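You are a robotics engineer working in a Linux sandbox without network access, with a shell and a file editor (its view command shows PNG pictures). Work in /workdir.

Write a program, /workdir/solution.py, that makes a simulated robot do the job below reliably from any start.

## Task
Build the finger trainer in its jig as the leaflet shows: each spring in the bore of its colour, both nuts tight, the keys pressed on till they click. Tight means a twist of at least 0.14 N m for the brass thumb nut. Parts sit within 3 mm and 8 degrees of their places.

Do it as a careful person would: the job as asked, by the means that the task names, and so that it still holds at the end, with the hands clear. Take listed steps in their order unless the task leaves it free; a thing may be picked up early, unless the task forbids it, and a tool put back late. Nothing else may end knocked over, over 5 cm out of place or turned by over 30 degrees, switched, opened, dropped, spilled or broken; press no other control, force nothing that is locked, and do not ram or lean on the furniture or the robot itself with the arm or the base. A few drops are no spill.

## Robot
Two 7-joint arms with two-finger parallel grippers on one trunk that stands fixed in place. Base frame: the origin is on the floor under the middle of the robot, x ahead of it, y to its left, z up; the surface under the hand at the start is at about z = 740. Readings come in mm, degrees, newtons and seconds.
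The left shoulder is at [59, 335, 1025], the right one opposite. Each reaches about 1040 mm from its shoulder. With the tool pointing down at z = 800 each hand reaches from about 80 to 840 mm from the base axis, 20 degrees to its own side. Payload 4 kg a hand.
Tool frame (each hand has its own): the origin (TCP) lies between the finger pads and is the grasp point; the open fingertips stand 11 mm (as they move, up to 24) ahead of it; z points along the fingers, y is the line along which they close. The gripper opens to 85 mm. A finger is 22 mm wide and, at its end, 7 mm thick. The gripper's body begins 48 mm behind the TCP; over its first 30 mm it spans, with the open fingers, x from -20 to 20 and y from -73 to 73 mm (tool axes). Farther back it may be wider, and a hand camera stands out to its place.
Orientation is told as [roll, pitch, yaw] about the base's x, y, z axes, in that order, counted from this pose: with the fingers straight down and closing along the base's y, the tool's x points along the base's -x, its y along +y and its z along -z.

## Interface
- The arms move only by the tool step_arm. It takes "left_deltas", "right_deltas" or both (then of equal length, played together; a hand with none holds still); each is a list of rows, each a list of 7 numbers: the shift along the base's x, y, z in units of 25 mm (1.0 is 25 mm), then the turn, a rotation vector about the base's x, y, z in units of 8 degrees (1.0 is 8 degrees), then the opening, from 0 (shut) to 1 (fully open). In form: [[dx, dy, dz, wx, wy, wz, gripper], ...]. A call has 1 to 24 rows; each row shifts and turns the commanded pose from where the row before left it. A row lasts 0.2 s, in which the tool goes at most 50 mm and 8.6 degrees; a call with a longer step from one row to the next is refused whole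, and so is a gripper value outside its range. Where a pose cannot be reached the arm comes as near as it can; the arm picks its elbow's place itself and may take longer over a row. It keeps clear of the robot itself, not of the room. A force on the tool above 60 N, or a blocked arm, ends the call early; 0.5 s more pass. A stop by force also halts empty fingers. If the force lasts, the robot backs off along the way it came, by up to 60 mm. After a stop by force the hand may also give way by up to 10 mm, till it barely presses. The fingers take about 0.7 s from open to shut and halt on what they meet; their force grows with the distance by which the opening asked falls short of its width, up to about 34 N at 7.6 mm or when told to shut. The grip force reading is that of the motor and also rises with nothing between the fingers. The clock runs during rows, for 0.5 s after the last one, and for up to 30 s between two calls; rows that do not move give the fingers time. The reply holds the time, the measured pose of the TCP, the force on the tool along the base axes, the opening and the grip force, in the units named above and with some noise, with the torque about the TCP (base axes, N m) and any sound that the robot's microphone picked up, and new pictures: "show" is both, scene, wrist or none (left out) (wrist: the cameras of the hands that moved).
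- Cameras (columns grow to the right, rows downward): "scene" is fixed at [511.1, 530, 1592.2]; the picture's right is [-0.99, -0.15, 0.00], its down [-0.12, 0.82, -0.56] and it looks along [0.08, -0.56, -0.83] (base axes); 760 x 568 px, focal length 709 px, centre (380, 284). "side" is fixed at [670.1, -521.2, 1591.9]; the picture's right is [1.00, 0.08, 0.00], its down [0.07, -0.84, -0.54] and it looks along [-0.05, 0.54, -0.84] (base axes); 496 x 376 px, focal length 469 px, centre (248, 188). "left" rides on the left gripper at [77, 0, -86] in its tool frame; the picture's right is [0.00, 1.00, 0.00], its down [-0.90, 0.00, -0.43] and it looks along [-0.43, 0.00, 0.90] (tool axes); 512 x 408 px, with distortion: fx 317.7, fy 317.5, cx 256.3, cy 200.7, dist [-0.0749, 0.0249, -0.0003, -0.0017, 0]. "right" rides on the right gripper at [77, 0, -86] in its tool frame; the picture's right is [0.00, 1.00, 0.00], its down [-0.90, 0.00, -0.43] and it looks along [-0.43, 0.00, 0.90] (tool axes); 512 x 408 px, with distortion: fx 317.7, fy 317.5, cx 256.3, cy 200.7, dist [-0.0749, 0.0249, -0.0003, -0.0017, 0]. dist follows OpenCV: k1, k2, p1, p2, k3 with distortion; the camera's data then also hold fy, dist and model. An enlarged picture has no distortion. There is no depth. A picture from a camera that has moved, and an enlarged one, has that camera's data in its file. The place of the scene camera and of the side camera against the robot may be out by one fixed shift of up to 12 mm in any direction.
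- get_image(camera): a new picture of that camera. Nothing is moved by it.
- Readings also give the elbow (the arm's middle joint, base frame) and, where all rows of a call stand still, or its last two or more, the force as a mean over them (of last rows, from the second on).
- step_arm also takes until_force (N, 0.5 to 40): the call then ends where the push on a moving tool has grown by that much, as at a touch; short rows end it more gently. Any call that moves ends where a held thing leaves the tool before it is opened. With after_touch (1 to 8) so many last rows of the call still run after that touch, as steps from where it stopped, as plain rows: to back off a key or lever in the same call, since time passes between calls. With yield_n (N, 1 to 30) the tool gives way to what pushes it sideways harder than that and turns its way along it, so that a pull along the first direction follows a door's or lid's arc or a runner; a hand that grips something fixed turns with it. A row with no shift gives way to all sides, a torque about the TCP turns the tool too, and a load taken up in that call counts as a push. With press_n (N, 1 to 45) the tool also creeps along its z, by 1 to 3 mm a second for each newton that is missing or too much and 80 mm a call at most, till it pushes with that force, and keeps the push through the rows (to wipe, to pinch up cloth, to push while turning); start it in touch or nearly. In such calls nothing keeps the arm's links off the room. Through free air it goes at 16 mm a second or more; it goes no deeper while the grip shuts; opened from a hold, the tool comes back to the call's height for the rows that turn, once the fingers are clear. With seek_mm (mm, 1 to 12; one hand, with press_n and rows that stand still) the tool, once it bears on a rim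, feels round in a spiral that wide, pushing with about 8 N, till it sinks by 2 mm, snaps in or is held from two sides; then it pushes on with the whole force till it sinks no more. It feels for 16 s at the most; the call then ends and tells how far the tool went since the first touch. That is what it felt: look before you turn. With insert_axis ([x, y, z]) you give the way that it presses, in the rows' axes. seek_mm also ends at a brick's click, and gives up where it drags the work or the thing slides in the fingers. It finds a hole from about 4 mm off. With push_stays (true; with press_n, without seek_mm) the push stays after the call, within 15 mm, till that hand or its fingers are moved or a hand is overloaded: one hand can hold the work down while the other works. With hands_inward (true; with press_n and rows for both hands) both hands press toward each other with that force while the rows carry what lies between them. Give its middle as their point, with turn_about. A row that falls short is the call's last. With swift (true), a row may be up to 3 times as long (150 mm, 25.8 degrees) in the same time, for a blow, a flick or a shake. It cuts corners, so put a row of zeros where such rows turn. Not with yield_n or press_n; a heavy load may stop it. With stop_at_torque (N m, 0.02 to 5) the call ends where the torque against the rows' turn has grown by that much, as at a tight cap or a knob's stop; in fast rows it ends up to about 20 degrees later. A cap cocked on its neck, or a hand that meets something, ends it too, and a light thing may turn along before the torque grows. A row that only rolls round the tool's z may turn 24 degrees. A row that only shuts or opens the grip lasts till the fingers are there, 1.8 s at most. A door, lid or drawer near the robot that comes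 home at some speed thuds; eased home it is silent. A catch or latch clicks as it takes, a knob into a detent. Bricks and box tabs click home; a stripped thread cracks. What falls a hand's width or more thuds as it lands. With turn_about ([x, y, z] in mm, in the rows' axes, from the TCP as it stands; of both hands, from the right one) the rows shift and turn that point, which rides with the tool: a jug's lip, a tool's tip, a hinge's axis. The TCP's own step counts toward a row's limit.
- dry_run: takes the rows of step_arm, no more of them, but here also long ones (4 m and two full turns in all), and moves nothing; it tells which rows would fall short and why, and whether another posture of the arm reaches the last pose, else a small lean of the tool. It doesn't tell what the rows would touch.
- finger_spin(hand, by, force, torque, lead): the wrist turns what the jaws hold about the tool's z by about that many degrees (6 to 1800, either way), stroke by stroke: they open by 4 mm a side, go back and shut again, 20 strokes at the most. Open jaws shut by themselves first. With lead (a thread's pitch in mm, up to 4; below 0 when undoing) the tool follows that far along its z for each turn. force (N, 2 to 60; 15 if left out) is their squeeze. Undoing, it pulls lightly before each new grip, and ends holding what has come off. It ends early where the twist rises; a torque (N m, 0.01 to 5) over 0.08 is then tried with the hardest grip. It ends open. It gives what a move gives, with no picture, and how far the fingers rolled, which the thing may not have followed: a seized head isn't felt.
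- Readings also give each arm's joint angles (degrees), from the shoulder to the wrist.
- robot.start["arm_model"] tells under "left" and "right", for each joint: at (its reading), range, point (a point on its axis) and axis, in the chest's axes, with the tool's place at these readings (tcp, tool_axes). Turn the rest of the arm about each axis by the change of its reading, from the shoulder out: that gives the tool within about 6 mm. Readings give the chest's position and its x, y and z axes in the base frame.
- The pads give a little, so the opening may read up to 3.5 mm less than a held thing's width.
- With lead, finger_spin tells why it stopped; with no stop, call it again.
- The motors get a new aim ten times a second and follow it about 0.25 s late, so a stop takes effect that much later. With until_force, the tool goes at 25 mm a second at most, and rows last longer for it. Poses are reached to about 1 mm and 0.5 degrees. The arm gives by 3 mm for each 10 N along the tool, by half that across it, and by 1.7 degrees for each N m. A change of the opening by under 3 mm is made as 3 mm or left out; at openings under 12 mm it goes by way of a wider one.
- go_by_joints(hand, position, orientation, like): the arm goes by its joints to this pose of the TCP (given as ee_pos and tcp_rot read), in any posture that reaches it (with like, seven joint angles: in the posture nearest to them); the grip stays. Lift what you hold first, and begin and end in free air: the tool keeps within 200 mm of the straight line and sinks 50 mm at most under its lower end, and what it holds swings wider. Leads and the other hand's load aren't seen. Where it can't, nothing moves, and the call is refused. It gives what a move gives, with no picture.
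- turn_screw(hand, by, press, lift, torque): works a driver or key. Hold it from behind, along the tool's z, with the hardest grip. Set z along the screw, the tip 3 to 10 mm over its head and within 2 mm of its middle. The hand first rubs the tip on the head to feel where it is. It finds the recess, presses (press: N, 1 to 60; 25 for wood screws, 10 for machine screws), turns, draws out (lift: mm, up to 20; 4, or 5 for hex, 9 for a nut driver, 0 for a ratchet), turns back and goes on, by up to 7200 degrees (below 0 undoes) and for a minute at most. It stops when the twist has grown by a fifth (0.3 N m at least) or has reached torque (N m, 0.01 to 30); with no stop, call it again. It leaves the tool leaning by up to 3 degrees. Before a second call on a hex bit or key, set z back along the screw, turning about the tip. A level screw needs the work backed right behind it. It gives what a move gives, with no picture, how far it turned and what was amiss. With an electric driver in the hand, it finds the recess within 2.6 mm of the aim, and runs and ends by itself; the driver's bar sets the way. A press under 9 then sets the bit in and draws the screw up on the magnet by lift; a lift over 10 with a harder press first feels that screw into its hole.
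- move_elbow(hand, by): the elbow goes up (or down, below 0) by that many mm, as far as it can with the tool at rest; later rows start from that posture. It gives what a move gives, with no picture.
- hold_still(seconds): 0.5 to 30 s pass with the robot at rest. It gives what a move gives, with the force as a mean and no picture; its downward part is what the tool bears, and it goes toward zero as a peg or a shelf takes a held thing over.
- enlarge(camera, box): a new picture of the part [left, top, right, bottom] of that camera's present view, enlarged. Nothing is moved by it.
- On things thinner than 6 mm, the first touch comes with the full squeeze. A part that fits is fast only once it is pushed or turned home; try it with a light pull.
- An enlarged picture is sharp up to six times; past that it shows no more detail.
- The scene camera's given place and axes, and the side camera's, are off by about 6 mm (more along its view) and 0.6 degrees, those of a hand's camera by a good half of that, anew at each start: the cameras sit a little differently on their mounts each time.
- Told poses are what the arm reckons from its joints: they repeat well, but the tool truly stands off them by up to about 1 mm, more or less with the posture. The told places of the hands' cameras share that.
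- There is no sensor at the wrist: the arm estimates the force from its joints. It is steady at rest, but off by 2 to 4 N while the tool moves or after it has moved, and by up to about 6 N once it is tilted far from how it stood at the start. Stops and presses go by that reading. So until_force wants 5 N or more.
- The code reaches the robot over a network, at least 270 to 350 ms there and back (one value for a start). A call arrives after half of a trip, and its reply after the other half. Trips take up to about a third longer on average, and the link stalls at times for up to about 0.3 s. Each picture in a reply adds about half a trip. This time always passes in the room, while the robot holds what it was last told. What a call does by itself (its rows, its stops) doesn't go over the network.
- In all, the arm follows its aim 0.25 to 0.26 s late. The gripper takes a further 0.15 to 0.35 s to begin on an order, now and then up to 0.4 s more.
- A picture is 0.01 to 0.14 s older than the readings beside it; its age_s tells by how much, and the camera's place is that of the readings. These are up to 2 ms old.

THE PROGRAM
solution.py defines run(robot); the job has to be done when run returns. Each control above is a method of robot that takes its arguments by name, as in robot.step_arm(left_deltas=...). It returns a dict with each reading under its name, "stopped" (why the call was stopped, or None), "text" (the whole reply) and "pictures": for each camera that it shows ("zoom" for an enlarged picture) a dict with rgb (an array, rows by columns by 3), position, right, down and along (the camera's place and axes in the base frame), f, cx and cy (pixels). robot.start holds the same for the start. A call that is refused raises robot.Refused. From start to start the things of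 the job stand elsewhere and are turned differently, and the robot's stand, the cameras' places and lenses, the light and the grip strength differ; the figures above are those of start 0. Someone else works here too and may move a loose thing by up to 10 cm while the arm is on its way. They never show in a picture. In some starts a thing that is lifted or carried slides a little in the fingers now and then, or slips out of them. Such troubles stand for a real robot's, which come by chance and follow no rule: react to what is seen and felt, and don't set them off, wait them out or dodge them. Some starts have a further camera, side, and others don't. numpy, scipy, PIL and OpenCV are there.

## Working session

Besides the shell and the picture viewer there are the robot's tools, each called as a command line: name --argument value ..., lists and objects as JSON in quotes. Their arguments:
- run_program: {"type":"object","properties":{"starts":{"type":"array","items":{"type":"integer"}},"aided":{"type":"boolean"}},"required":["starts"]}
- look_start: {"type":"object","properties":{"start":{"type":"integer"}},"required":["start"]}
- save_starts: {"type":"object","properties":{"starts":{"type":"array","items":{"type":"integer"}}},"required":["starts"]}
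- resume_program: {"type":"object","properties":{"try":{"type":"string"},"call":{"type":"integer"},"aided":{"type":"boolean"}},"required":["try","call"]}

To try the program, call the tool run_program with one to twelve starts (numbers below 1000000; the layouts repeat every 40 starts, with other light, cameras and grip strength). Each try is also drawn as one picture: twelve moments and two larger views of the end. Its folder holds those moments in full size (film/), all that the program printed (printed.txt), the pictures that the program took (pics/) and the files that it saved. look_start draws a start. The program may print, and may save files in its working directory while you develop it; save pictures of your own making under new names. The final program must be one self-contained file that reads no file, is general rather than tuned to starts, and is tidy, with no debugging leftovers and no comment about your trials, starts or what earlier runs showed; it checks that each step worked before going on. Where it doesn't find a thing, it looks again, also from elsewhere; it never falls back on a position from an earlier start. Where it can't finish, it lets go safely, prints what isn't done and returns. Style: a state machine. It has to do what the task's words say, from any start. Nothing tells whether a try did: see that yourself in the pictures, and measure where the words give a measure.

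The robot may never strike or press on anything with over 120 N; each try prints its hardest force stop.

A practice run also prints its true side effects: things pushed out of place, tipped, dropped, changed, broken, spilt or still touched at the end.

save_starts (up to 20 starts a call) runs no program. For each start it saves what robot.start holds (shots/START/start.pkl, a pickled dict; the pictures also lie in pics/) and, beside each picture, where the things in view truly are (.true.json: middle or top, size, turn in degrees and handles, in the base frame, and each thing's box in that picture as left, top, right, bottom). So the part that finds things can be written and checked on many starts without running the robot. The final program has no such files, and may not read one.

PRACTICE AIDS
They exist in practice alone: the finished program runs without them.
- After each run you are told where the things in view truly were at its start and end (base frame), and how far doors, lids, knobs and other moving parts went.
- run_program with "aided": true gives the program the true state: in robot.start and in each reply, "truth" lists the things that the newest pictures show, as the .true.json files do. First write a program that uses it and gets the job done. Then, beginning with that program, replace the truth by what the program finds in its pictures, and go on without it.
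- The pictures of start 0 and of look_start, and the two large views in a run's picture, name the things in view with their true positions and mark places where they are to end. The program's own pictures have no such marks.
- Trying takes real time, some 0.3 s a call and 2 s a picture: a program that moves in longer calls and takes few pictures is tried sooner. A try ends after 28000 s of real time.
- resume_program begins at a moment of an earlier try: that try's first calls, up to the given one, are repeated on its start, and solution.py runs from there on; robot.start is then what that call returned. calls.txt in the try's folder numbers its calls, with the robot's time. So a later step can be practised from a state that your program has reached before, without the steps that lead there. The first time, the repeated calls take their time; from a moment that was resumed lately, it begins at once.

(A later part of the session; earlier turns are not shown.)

View /workdir/view/a.png

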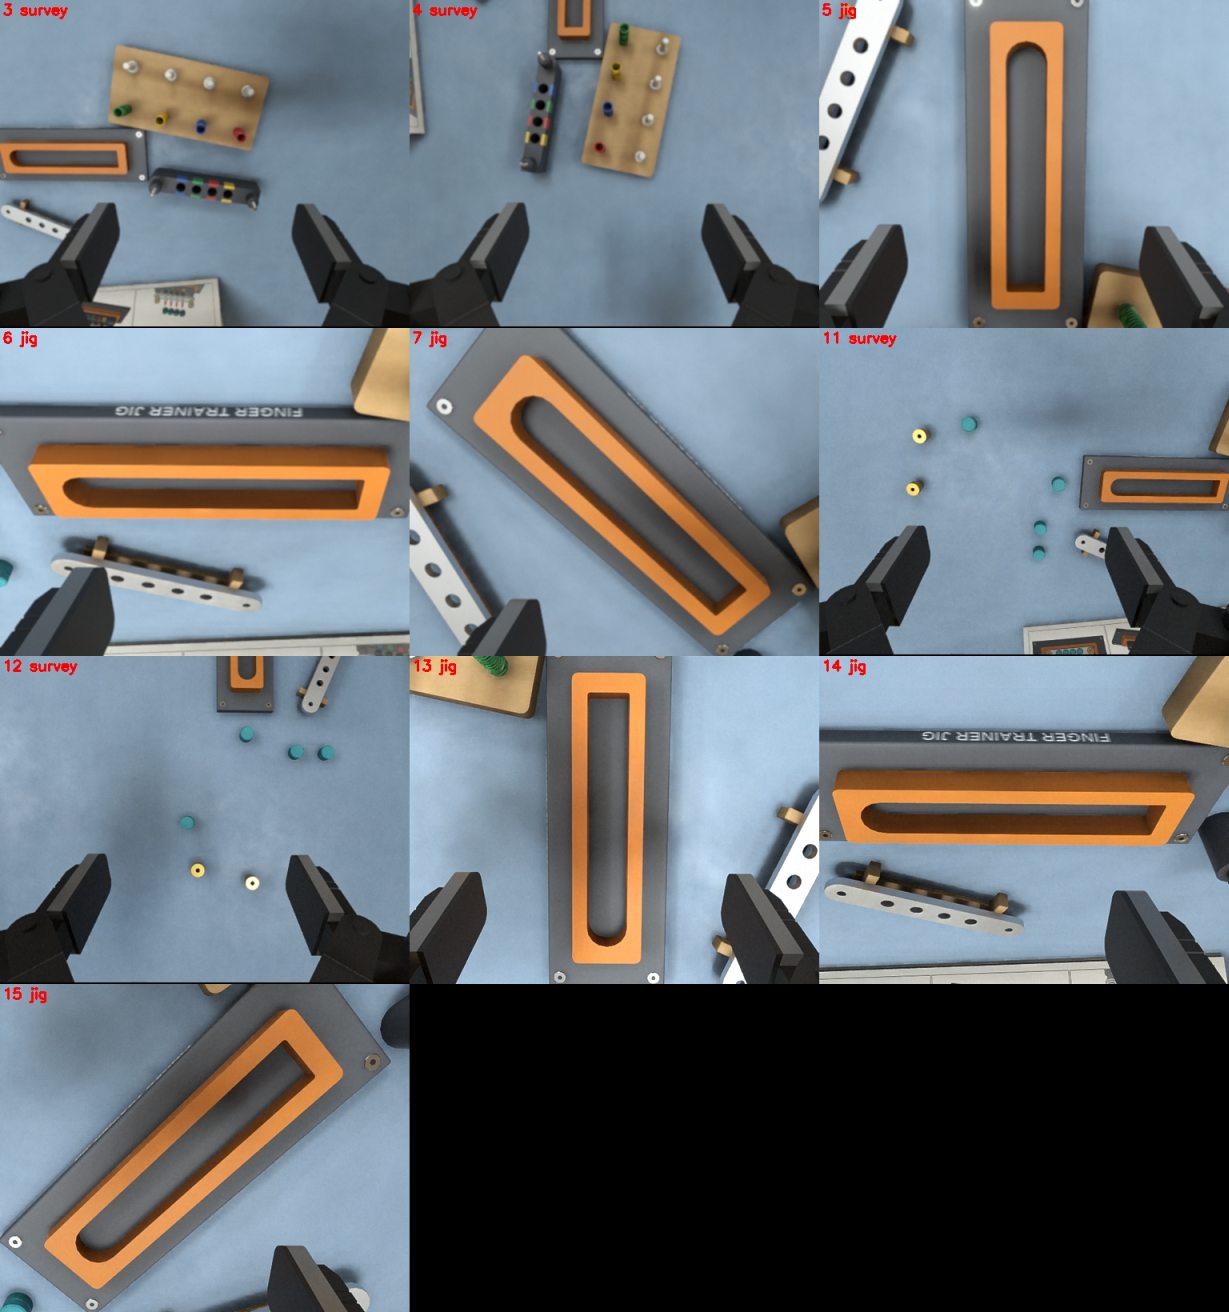

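```bash
cd /workdir && for r in 012; do echo "=== $r"; awk '/^def go\(spy\)/{p=1} p' runs/${r}_start0/solution.py | cut -c1-260; done; cut -c1-230 runs/012_start0/printed.txt | tail -70; tail -5 runs/009_start0/calls.txt
```

```text
=== 012
def go(spy):
    rig,st=restore(spy,BLOB,BLOBN); L,R=rig.left,rig.right; J,F=st['J'],st['F']
    def obs(O,P,m,tag='obs'):
        spy.tag=tag; O.look_at(P,m); spy.tag='own'
    spy.tag='own'
    R.yaw=-154; R.asked_opening=28
    R.shift([0,0,50])
    L.go(pose([545,110,850],attitude(-25,38)))
    R.go(pose([700,-20,900],attitude(-90,-18)),rest=1)
    P=locate(R,plate_outline,shifted(F,[0,0,53]),(78,12,6),True,.3)
    A=attitude(-90,-18)
    for t,x in zip(sorted(tr(spy,'key'),key=lambda t:t['centre'][0])[:2],(-33,-11)):
        K=seed(t,J[2,3]-10); R.asked_opening=34
        G=pinch(apply(K,[0,0,5]),A,19,0)
        R.go(shifted(G,[0,0,130]),shifted(G,[0,0,35]),rest=1)
        K=locate(R,key_outline,K,(9,9,14))
        G=pinch(apply(K,[0,0,5]),A,19,0)
        R.go(shifted(G,[0,0,8]));R.go(G,speed=30,until_force=8)
        R.grip(0); H=inverse(R.tool)@K; R.shift([0,0,120])
        B=pose(apply(P,[x,0,25]),K[:3,:3])
        R.go(shifted(B,[0,0,30])@inverse(H),shifted(B,[0,0,6])@inverse(H),rest=1)
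        H=inhand(R,key_outline,H,(9,9,14),[1,.4,1,.5,2,.01]); obs(L,box(B,9,9,14),16); show(spy,'key')
        settle(R,shifted(B,[0,0,3])@inverse(H))
        R.shift([0,0,-16],speed=12,until_force=6); print('err',six(inverse(B)@R.tool@H)); obs(L,box(B,9,9,14),16); show(spy,'key','plunger')
        for i in range(8):
            R.shift([0,0,-2],rest=2); print('err',six(inverse(B)@R.tool@H)); show(spy,'key')
            if 'click' in rig.readings['text'] or abs(R.read('contact_force')[2])>42: break
        obs(L,box(B,9,9,14),16); show(spy,'key','plunger')
        R.go(R.tool,rest=1); R.grip(30); R.shift([0,0,50]); obs(L,box(B,9,9,14),16); show(spy,'key','plunger')
    N=pose(apply(P,[66,0,6])); R.asked_opening=28
    G=pinch(apply(N,[0,0,13]),attitude(-60),19,0)
    R.go(shifted(G,[0,0,60])); settle(R,shifted(G,[0,0,15])); R.go(G,speed=30,until_force=8); R.grip(0)
    spy.verbose=False
    for d in [0,0]+[3]*6+[-4]*28:
        R.play([(np.zeros(3),np.array([0,0,d]))]+[(np.zeros(3),np.zeros(3))]*2)
        print(d,R.angles().round(1),R.read('ft_torque'),R.read('contact_force'),[t['yaw'] for t in tr(spy,'nut')],tr(spy,'frame')[0]['yaw'],[l for l in rig.readings['text'].split('\n') if 'sound' in l or 'heard' in l])
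        obs(L,box(N,9,9,14),16,'tq') if spy.n%1==0 else 0
   TRUTH key [([700.0, 12.0, 831.0], -119.0, 1), ([701.0, 33.0, 827.0], -97.0, 1), ([665.0, -162.0, 747.0], -90.0, 0), ([787.0, -161.0, 747.0], -117.0, 0)]
  #231 651.1 r  3x [ 0.  0. -2.]  -> [700.6, 4.3, 853.2] [0.4, 17.0, -89.5] F[-0.6, -0.2, 2.6] w18.8 g34.0  
err [-0.3   0.46 -2.72  0.12  0.41  0.01]
   TRUTH key [([701.0, 11.0, 831.0], -119.0, 1), ([701.0, 33.0, 827.0], -97.0, 1), ([665.0, -162.0, 747.0], -90.0, 0), ([787.0, -161.0, 747.0], -117.0, 0)]
  #232 652.5 r  3x [ 0.  0. -2.]  -> [700.5, 4.6, 853.1] [0.5, 17.1, -89.5] F[-0.3, -1.2, 5.1] w18.8 g33.7  
err [-0.58  0.25 -2.81  0.16  0.54 -0.02]
   TRUTH key [([701.0, 12.0, 831.0], -119.0, 1), ([701.0, 33.0, 827.0], -97.0, 1), ([665.0, -162.0, 747.0], -90.0, 0), ([787.0, -161.0, 747.0], -117.0, 0)]
  #233 654.0 r  3x [ 0.  0. -2.]  -> [701.7, 5.1, 852.8] [0.4, 16.9, -89.5] F[-1.2, -2.0, 8.1] w18.8 g33.9  
err [-1.49  1.06 -3.13  0.17  0.32  0.01]
   TRUTH key [([702.0, 12.0, 831.0], -119.0, 1), ([701.0, 33.0, 827.0], -97.0, 1), ([665.0, -162.0, 747.0], -90.0, 0), ([787.0, -161.0, 747.0], -117.0, 0)]
  #234 655.4 r  3x [ 0.  0. -2.]  -> [701.7, 5.2, 849.3] [0.4, 16.8, -89.6] F[-0.7, -2.5, 7.6] w18.8 g34.0  heard: snap
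err [-1.54  1.05 -6.65  0.22  0.23 -0.09]
   TRUTH key [([702.0, 12.0, 828.0], -119.0, 1), ([701.0, 33.0, 827.0], -97.0, 1), ([665.0, -162.0, 747.0], -90.0, 0), ([787.0, -161.0, 747.0], -117.0, 0)]
  #235 656.8 r  3x [ 0.  0. -2.]  -> [701.8, 4.9, 848.7] [0.4, 16.8, -89.6] F[-1.7, -1.6, 8.5] w18.8 g33.6  
err [-1.33  1.28 -7.25  0.22  0.23 -0.09]
   TRUTH key [([702.0, 12.0, 827.0], -120.0, 1), ([701.0, 33.0, 827.0], -97.0, 1), ([665.0, -162.0, 747.0], -90.0, 0), ([787.0, -161.0, 747.0], -117.0, 0)]
  #236 658.2 r  3x [ 0.  0. -2.]  -> [701.5, 4.7, 848.6] [0.5, 17.0, -89.5] F[-1.9, -1.2, 10.7] w18.8 g33.4  
err [-1.11  1.1  -7.32  0.21  0.45 -0.02]
   TRUTH key [([701.0, 12.0, 827.0], -119.0, 1), ([701.0, 33.0, 827.0], -97.0, 1), ([665.0, -162.0, 747.0], -90.0, 0), ([787.0, -161.0, 747.0], -117.0, 0)]
  #237 659.6 r  3x [ 0.  0. -2.]  -> [701.9, 5.0, 848.6] [0.6, 17.0, -89.5] F[-2.2, -1.0, 12.2] w18.8 g33.9  
err [-1.59  1.35 -7.32  0.29  0.5  -0.05]
   TRUTH key [([702.0, 12.0, 827.0], -119.0, 1), ([701.0, 33.0, 827.0], -97.0, 1), ([665.0, -162.0, 747.0], -90.0, 0), ([787.0, -161.0, 747.0], -117.0, 0)]
   TRUTH key [([702.0, 12.0, 827.0], -119.0, 1), ([701.0, 33.0, 827.0], -97.0, 1), ([665.0, -162.0, 747.0], -90.0, 0), ([787.0, -161.0, 747.0], -117.0, 0)]
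   TRUTH plunger [([701.0, 33.0, 807.0], -74.0, 0), ([702.0, 12.0, 807.0], -74.0, 2), ([701.0, -11.0, 807.0], -74.0, 0), ([701.0, -33.0, 807.0], -76.0, 0)]
  #239 661.3 r  2x [0. 0. 0.]  -> [702.0, 5.0, 848.6] [0.6, 17.0, -89.5] F[-2.1, -0.9, 12.1] w18.8 g33.7  
  #240 663.2 r  1x [0. 0. 0.]  -> [701.7, 4.8, 848.6] [0.6, 17.0, -89.5] F[-1.7, 0.2, -1.1] w29.6 g0.1  
  #241 665.0 r  5x [ 0.  0. 50.]  -> [699.9, 4.8, 887.8] [0.2, 16.5, -89.6] F[1.0, -2.6, -0.7] w29.6 g0.1  
   TRUTH key [([701.0, 11.0, 827.0], -119.0, 2), ([701.0, 33.0, 827.0], -97.0, 1), ([665.0, -162.0, 747.0], -90.0, 0), ([787.0, -161.0, 747.0], -117.0, 0)]
   TRUTH plunger [([701.0, 33.0, 807.0], -74.0, 0), ([701.0, 11.0, 807.0], -74.0, 0), ([701.0, -11.0, 807.0], -74.0, 0), ([701.0, -33.0, 807.0], -76.0, 0)]
  #243 667.6 r  6x [  0.9 -70.2  18.7]  -> [701.9, -66.3, 905.9] [-0.1, 0.2, -60.5] F[0.6, -0.1, 0.5] w29.6 g0.1  
  #244 669.4 r  5x [ -1.1   0.9 -44.4]  -> [700.2, -65.3, 861.3] [0.2, 0.0, -59.5] F[-2.0, -1.5, -0.2] w29.6 g0.0  
  #245 670.6 r  2x [ 0.6 -0.1  0.2]  -> [701.2, -65.2, 861.3] [-0.2, 0.2, -60.0] F[0.0, 0.2, -0.9] w29.6 g0.0  
  #246 672.1 r  3x [ -0.4  -0.2 -14.8] {'until_force': 8} -> [700.1, -65.4, 847.3] [0.2, -0.3, -60.1] F[0.4, -0.6, 0.4] w29.6 g0.1  
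  #247 673.7 r  1x [0. 0. 0.]  -> [700.3, -65.6, 847.1] [0.2, -0.3, -60.2] F[0.7, -0.5, 0.3] w18.1 g33.8  
0 [-60.2   0.3   0.2] [ 0.13  0.01 -0.14] [ 0.6 -0.8  0.4] [-82.0, 4.0] -90.0 []
0 [-60.2   0.3   0.2] [ 0.11  0.01 -0.12] [ 0.6 -0.8  0.1] [-82.0, 4.0] -90.0 []
3 [-57.5   0.3   0.2] [-0.09  0.05 -0.22] [1.  0.2 0.1] [-82.0, 6.0] -89.0 []
3 [-54.4   0.3   0.2] [ 0.11 -0.15 -0.13] [-0.9 -0.9  0.3] [-82.0, 9.0] -89.0 []
3 [-51.4   0.3   0.2] [-0.04  0.08 -0.15] [ 0.3  0.9 -0.5] [-82.0, 13.0] -89.0 []
3 [-48.4   0.4   0.2] [ 0.53  0.05 -0.15] [ 0.2 -2.8 -0.6] [-82.0, 16.0] -89.0 []
3 [-45.2   0.4   0.2] [ 0.18  0.   -0.21] [-0.4 -1.4  1.5] [-82.0, 19.0] -89.0 []
3 [-42.3   0.4   0.2] [ 0.27 -0.09 -0.12] [-1.1 -1.2  0.6] [-82.0, 22.0] -89.0 []
-4 [-46.    0.3   0.1] [ 0.39 -0.21  0.02] [-1.5 -2.6  1.9] [-82.0, 20.0] -90.0 []
-4 [-50.2   0.3   0.1] [ 0.13 -0.24  0.09] [-2.1 -0.2 -0.1] [-82.0, 17.0] -90.0 []
-4 [-54.    0.2  -0.1] [ 0.45 -0.14 -0.02] [-1.7 -3.2  0.1] [-82.0, 14.0] -90.0 []
-4 [-57.8   0.2  -0.1] [0.08 0.07 0.06] [-0.3 -0.6  0.3] [-82.0, 10.0] -91.0 []
-4 [-62.1   0.3   0. ] [0.12 0.17 0.12] [-0.8 -1.1  1.5] [-82.0, 7.0] -91.0 []
-4 [-65.9   0.3   0.1] [-0.02  0.06  0.  ] [-1.9 -0.6  0.1] [-82.0, 4.0] -91.0 []
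-4 [-69.8   0.3   0. ] [ 0.16  0.   -0.01] [-0.3 -1.9 -0.1] [-82.0, 0.0] -91.0 []
-4 [-73.8   0.3  -0.2] [ 0.23 -0.06  0.19] [-2.2 -2.3  2.1] [-82.0, -3.0] -91.0 []
-4 [-77.8   0.4  -0.1] [0.26 0.16 0.14] [-0.7 -2.8 -0.8] [-82.0, -5.0] -91.0 []
-4 [-82.    0.5  -0.2] [ 0.16 -0.23  0.18] [-1.9 -2.8  0. ] [-82.0, -6.0] -91.0 []
-4 [-85.5   0.5  -0.1] [ 0.05 -0.06  0.08] [-2.2 -0.5 -0.9] [-82.0, -6.0] -91.0 []
-4 [-90.    0.4  -0.1] [0.06 0.13 0.05] [-0.3 -0.4  0.4] [-82.0, -6.0] -91.0 []
-4 [-94.    0.4  -0.1] [ 0.13 -0.06  0.13] [-0.9 -0.6  0.8] [-82.0, -6.0] -91.0 []
-4 [-98.    0.3   0.1] [0.04 0.11 0.04] [-0.3  0.4  0.8] [-82.0, -7.0] -91.0 []
-4 [-101.9    0.4   -0.1] [ 0.25  0.26 -0.05] [-0.2 -2.   1.4] [-82.0, -7.0] -90.0 []
-4 [-106.2    0.4   -0.1] [ 0.12 -0.07  0.01] [-0.5  0.2  0.4] [-82.0, -6.0] -90.0 []
-4 [-110.1    0.4   -0.1] [ 0.39  0.01 -0.03] [ 0.9 -3.1  0.5] [-82.0, -6.0] -90.0 []
-4 [-114.2    0.3   -0.1] [ 0.    0.   -0.03] [0.6 0.6 1. ] [-82.0, -6.0] -90.0 []
-4 [-117.9    0.3   -0.1] [ 0.   -0.1   0.08] [-1.4 -0.7  0.7] [-82.0, -6.0] -90.0 []
-4 [-122.     0.1   -0.1] [0.16 0.07 0.02] [-0.4 -0.6  1. ] [-82.0, -7.0] -91.0 []
-4 [-125.7    0.2   -0.2] [0.01 0.11 0.16] [-1.3  1.8 -1.1] [-82.0, -7.0] -91.0 []
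-4 [-129.7    0.4    0. ] [-0.01  0.08  0.13] [0.5 0.3 1.4] [-82.0, -8.0] -91.0 []
-4 [-133.7    0.4   -0.1] [ 0.04 -0.03  0.13] [-1.3 -0.7 -0.5] [-82.0, -8.0] -91.0 []
-4 [-138.1    0.4   -0.1] [ 0.31 -0.07  0.12] [-0.7 -1.8 -0.3] [-82.0, -8.0] -91.0 []
-4 [-141.9    0.4   -0.2] [0.12 0.01 0.17] [ 0.2 -1.  -0.6] [-82.0, -9.0] -91.0 []
-4 [-146.     0.4   -0.2] [ 0.11 -0.11  0.23] [ 0.  -0.7  1.1] [-82.0, -9.0] -91.0 []
-4 [-150.     0.4   -0.2] [ 0.37 -0.19  0.1 ] [-0.7 -1.2  0.5] [-82.0, -9.0] -91.0 []
-4 [-154.3    0.4   -0.2] [ 0.27 -0.07 -0.13] [ 0.1 -0.4  1.4] [-82.0, -9.0] -91.0 []
139 320.9 s step_arm
140 321.2 s enlarge
141 322.5 s step_arm
142 322.9 s enlarge
143 323.3 s enlarge
```

```bash
cd /workdir && cut -c1-420 runs/013_start0/printed.txt | tail -42; echo; grep -n "finger_spin" runs/011_start0/printed.txt | cut -c1-500; echo; grep -A1 "seek_mm" runs/009_start0/printed.txt | cut -c1-520 | head -30
```

```text
grip 0.2 ('STOP', np.float64(2.2), np.float64(-0.12), []) 85.0 33.5 17.7
grip 0.25 ('STOP', np.float64(2.5), np.float64(-0.17), []) 85.0 33.3 18.1
grip 0.25 ('STOP', np.float64(2.4), np.float64(-0.21), []) 85.0 33.8 18.4
grip 0.3 ('STOP', np.float64(6.0), np.float64(-0.1), []) 84.0 33.8 18.8
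grip 0.3 ('STOP', np.float64(39.8), np.float64(-0.03), []) 84.0 33.9 18.4
grip 0.35 ('ran ', np.float64(47.4), np.float64(0.22), []) 84.0 33.1 18.4
grip 0.35 ('ran ', np.float64(48.1), np.float64(0.12), []) 83.0 34.1 18.4
grip 0.4 ('STOP', np.float64(28.3), np.float64(0.07), []) 83.0 34.0 18.1
grip 0.4 ('ran ', np.float64(47.7), np.float64(0.14), []) 81.0 33.8 18.8
grip 0.5 ('STOP', np.float64(45.1), np.float64(-0.2), []) 81.0 27.2 0.0
grip 0.5 ('ran ', np.float64(48.1), np.float64(0.04), []) 81.0 27.1 0.0
grip 0.7 ('ran ', np.float64(48.2), np.float64(-0.21), []) 81.0 26.8 0.0
grip 0.7 ('ran ', np.float64(48.1), np.float64(0.09), []) 81.0 27.5 0.0
grip fast 12 0.3 ('ran ', np.float64(59.9), np.float64(0.02), []) 81.0
grip fast 12 0.4 ('ran ', np.float64(60.2), np.float64(-0.23), []) 82.0
grip fast 12 0.5 ('ran ', np.float64(60.4), np.float64(-0.16), []) 81.0
grip fast 12 0.7 ('ran ', np.float64(59.8), np.float64(-0.26), []) 81.0
grip fast 24 0.3 ('ran ', np.float64(120.3), np.float64(-0.07), []) 82.0
grip fast 24 0.4 ('ran ', np.float64(119.7), np.float64(-0.08), []) 82.0
grip fast 24 0.5 ('ran ', np.float64(120.2), np.float64(-0.19), []) 82.0
grip fast 24 0.7 ('ran ', np.float64(120.2), np.float64(-0.14), []) 82.0
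  #378 894.6 r  1x [0. 0. 0.]  -> [695.4, -89.1, 837.8] [-0.1, -1.4, -78.8] F[-3.5, -5.0, 1.0] w27.6 g0.0  
  #379 898.7 r  24x [ 2.3 10.9  3.6]  -> [701.9, -80.9, 843.3] [0.1, -1.5, 39.9] F[8.8, -1.2, 3.5] w28.3 g0.1  right hand out of reach, approached as far as the arm can: row 16 (row 16: joint 7 at its end (1 is at the shoulder); short by 1.0 mm and 7.0 degrees)
  #380 899.7 r  24x [ 2.3 10.9  3.6]  -> [700.3, -81.3, 842.8] [0.1, -1.5, 40.1] F[6.8, -2.3, 3.0] w28.3 g0.0  right hand out of reach, approached as far as the arm can: row 1 (row 1: joint 7 at its end (1 is at the shoulder); short by 2.0 mm and 8.0 degrees)
  #381 900.7 r  4x [0.4 1.8 0.6]  -> [699.6, -81.8, 841.9] [-0.1, -1.9, 40.5] F[6.2, -2.0, 3.0] w28.9 g0.0  right hand out of reach, approached as far as the arm can: row 1 (row 1: joint 7 at its end (1 is at the shoulder); short by 2.0 mm and 8.0 degrees)
  #382 901.8 r  24x [ 0.5 10.6  2.4]  -> [699.1, -82.9, 841.6] [-0.1, -1.9, 40.6] F[5.4, -1.5, 2.8] w28.9 g0.0  right hand out of reach, approached as far as the arm can: row 1 (row 1: joint 7 at its end (1 is at the shoulder); short by 2.0 mm and 8.0 degrees)
  #383 902.8 r  14x [0.3 5.8 1.3]  -> [698.1, -85.2, 839.8] [0.1, -1.7, 40.9] F[3.8, -2.6, 1.5] w28.9 g0.0  right hand out of reach, approached as far as the arm can: row 1 (row 1: joint 7 at its end (1 is at the shoulder); short by 2.0 mm and 8.0 degrees)
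  #384 903.9 r  24x [ 1.5 12.8  3.7]  -> [698.4, -86.3, 839.3] [0.1, -1.6, 40.9] F[3.8, -2.9, 1.3] w28.3 g0.0  right hand out of reach, approached as far as the arm can: row 1 (row 1: joint 7 at its end (1 is at the shoulder); short by 2.0 mm and 8.0 degrees)
  #385 904.9 r  14x [0.8 7.  2. ]  -> [695.7, -86.0, 836.8] [0.0, -1.6, 41.4] F[-1.5, -1.6, 0.4] w27.9 g0.1  right hand out of reach, approached as far as the arm can: row 1 (row 1: joint 7 at its end (1 is at the shoulder); short by 2.0 mm and 8.0 degrees)
  #386 907.8 r finger_spin  {'by': 180, 'lead': 0.8, 'force': 30, 'torque': 0.25} -> [695.5, -86.3, 836.5] [0.0, -1.6, 41.4] F[-1.0, -1.3, 0.8] w0.0 g27.1 the jaws are shut, and hold nothing fingers rolled: 0.0 | strokes: 0 | stopped: the jaws are shut, and hold nothing
80.0
  #388 909.9 r  1x [0. 0. 0.]  -> [695.5, -86.3, 836.5] [0.0, -1.6, 41.4] F[-1.1, -1.1, 0.8] w27.9 g0.1  
  #389 912.8 r  10x [ 4.9 20.9  9.1]  -> [701.1, -65.1, 846.3] [0.0, -0.1, -30.2] F[-0.6, -0.7, 0.1] w27.9 g0.1  
  #390 914.0 r  2x [-0.7 -0.3 -0.7]  -> [700.3, -65.2, 845.0] [0.0, -0.1, -30.1] F[-1.0, -0.9, -0.1] w27.9 g0.1  
  #391 916.9 r finger_spin  {'by': 180, 'lead': 0.8, 'force': 30, 'torque': 0.35} -> [700.3, -65.2, 845.0] [0.0, -0.1, -30.1] F[-1.1, -0.9, -0.1] w0.0 g27.3 the jaws are shut, and hold nothing fingers rolled: 0.0 | strokes: 0 | stopped: the jaws are shut, and hold nothing
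80.0
  #393 918.9 r  1x [0. 0. 0.]  -> [700.3, -65.2, 845.1] [0.0, -0.1, -29.6] F[-0.9, -0.4, -0.1] w27.9 g0.0  
  #394 919.9 r  1x [ 0.1 -0.2  0.5]  -> [700.3, -64.8, 846.0] [0.1, 0.4, -30.4] F[-1.1, -0.9, 1.3] w27.9 g0.1  
  #395 921.2 r  2x [ 0.1 -0.6 -0.4]  -> [700.1, -66.4, 845.1] [-0.3, 0.0, -29.8] F[-1.2, -2.6, 0.4] w27.9 g0.1  
  #396 922.4 r  2x [0.3 1.  0.5]  -> [700.0, -65.7, 845.1] [0.4, 0.0, -29.8] F[-0.5, -0.9, -0.7] w27.9 g0.2  
  #397 925.3 r finger_spin  {'by': 180, 'lead': 0.8, 'force': 30, 'torque': 0.6} -> [700.0, -65.7, 845.1] [0.4, 0.0, -29.8] F[-0.3, -0.9, -0.8] w0.0 g27.0 the jaws are shut, and hold nothing fingers rolled: 0.0 | strokes: 0 | stopped: the jaws are shut, and hold nothing
80.0

21:  #181 406.8 r finger_spin  {'by': 360, 'lead': 0.8, 'force': 15, 'torque': 0.2} -> [700.3, -64.6, 857.8] [0.2, 0.6, 89.8] F[-0.4, -0.1, -0.4] w27.6 g0.0  fingers rolled: 360.0 | strokes: 3
48:  #183 466.7 r finger_spin  {'by': 1440, 'lead': 0.8, 'force': 15, 'torque': 0.2} -> [699.8, -65.6, 856.4] [0.1, 0.6, 39.4] F[0.4, 0.9, 1.0] w27.6 g0.0  fingers rolled: 770.0 | strokes: 5
52:  #185 538.0 r finger_spin  {'by': 1440, 'lead': 0.8, 'force': 15, 'torque': 0.2} -> [700.8, -64.9, 855.4] [0.8, 0.7, 39.0] F[-1.0, -0.2, -0.9] w26.8 g0.1  fingers rolled: 900.0 | strokes: 6
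56:  #187 586.5 r finger_spin  {'by': 1440, 'lead': 0.8, 'force': 15, 'torque': 0.2} -> [701.0, -65.7, 855.1] [-0.3, -1.2, -154.4] F[-0.3, -0.6, 0.1] w27.6 g0.1 the twist at the wrist rose to the torque asked for fingers rolled: 361.0 | strokes: 5 | stopped: the twist at the wrist rose to the torque asked for

  #29 59.2 l  2x [0. 0. 0.] {'press_n': 6, 'seek_mm': 3, 'insert_axis': [0, 0, -1]} -> [692.0, 66.3, 811.5] [-0.5, -22.2, -1.2] F[-3.9, -0.2, 5.5] w16.0 g33.9  the left tool went since the first touch: [0.3, 0.6, -0.8]
   TRUTH frame [([701.0, 0.0, 785.0], -90.0, 0)]
--
  #43 88.2 l  2x [0. 0. 0.] {'press_n': 6, 'seek_mm': 3, 'insert_axis': [0, 0, -1]} -> [700.8, -25.5, 811.5] [0.1, 18.4, 90.2] F[0.2, -1.9, 1.8] w12.7 g18.1 stopped in row 2 (left hand): it sank and bears again, or is held from two sides; the commanded pose is now the measured one the left tool went since the first touch: [-0.8, 1.1, -25.5] | stopped in row 2 (left hand): it sank and bears again, or is held from two sides; the commanded pose is now the measured one
err [ -0.15  -0.05 -25.6 ]
--
  #55 110.3 l  2x [0. 0. 0.] {'press_n': 6, 'seek_mm': 3, 'insert_axis': [0, 0, -1]} -> [701.0, -4.2, 811.8] [-0.3, 17.9, 89.7] F[-0.7, -2.7, 3.2] w12.7 g18.1 stopped in row 2 (left hand): it sank and bears again, or is held from two sides; the commanded pose is now the measured one the left tool went since the first touch: [-0.3, 0.8, -25.6] | stopped in row 2 (left hand): it sank and bears again, or is held from two sides; the commanded pose is now the measured one
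err [ -0.28  -0.3  -25.88]
--
  #67 139.3 l  2x [0. 0. 0.] {'press_n': 6, 'seek_mm': 3, 'insert_axis': [0, 0, -1]} -> [697.2, 17.3, 811.2] [-2.0, 17.7, 88.5] F[0.0, -2.6, -0.1] w12.7 g17.6 stopped in row 2 (left hand): it sank and bears again, or is held from two sides; the commanded pose is now the measured one the left tool went since the first touch: [-3.8, -0.4, -0.2] | stopped in row 2 (left hand): it sank and bears again, or is held from two sides; the commanded pose is now the measured one
err [ -2.73  -0.83 -25.32]
--
  #79 161.1 l  2x [0. 0. 0.] {'press_n': 6, 'seek_mm': 3, 'insert_axis': [0, 0, -1]} -> [700.4, 40.5, 811.3] [0.0, 18.3, 90.3] F[-0.6, -2.1, 2.3] w12.7 g18.7 stopped in row 2 (left hand): it sank and bears again, or is held from two sides; the commanded pose is now the measured one the left tool went since the first touch: [-0.8, 0.6, -25.5] | stopped in row 2 (left hand): it sank and bears again, or is held from two sides; the commanded pose is now the measured one
err [ -1.44  -0.15 -26.05]
--
  #94 199.9 l  2x [0. 0. 0.] {'press_n': 6, 'seek_mm': 3, 'insert_axis': [0, 0, -1]} -> [702.1, -24.5, 837.3] [0.3, 18.9, 89.1] F[-6.1, -3.2, 8.3] w7.6 g33.7  the left tool went since the first touch: [0.7, 1.5, -0.9]
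err [  0.43   0.75 -12.98]
--
  #108 238.2 l  2x [0. 0. 0.] {'press_n': 6, 'seek_mm': 3, 'insert_axis': [0, 0, -1]} -> [701.6, -1.6, 837.4] [-0.2, 19.3, 88.8] F[-3.5, -4.2, 6.9] w7.6 g34.0  the left tool went since the first touch: [-0.2, 1.6, -0.9]
err [  0.16   0.7  -13.12]
--
  #122 276.6 l  2x [0. 0. 0.] {'press_n': 6, 'seek_mm': 3, 'insert_axis': [0, 0, -1]} -> [700.8, 19.0, 837.1] [0.0, 20.7, 90.2] F[1.7, -3.1, 6.5] w7.6 g33.6  the left tool went since the first touch: [-1.4, -0.3, -0.8]
err [ -0.54  -0.53 -13.06]
--
  #136 315.9 l  2x [0. 0. 0.] {'press_n': 6, 'seek_mm': 3, 'insert_axis': [0, 0, -1]} -> [702.0, 41.9, 837.8] [-0.2, 19.2, 89.2] F[-4.3, -3.2, 8.5] w7.6 g33.7  the left tool went since the first touch: [0.5, 1.7, -0.9]
err [  0.41   0.75 -12.81]
```

```bash
cd /workdir && python3 lm.py 009_start0 "range(0,200)" -c 8 -s 0.37
```

```text
[0, 1, 2, 3, 4, 5, 6, 7, 8, 9, 10, 11, 12, 13, 14, 15, 16, 17, 18, 19, 20, 21, 22, 23, 24, 25, 26, 27, 28, 29, 30, 31, 32, 33, 34, 35, 36, 37, 38, 39, 40, 41, 42, 43, 44, 45]
```

```bash
cd /workdir && python3 lm.py 009_start0 "[9,10,11,12,13,14,15,16,20,24,25,26,27,28,29,30,44,45]" -c 6 -s 0.6
```

```text
[9, 10, 11, 12, 13, 14, 15, 16, 20, 24, 25, 26, 27, 28, 29, 30, 44, 45]
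```

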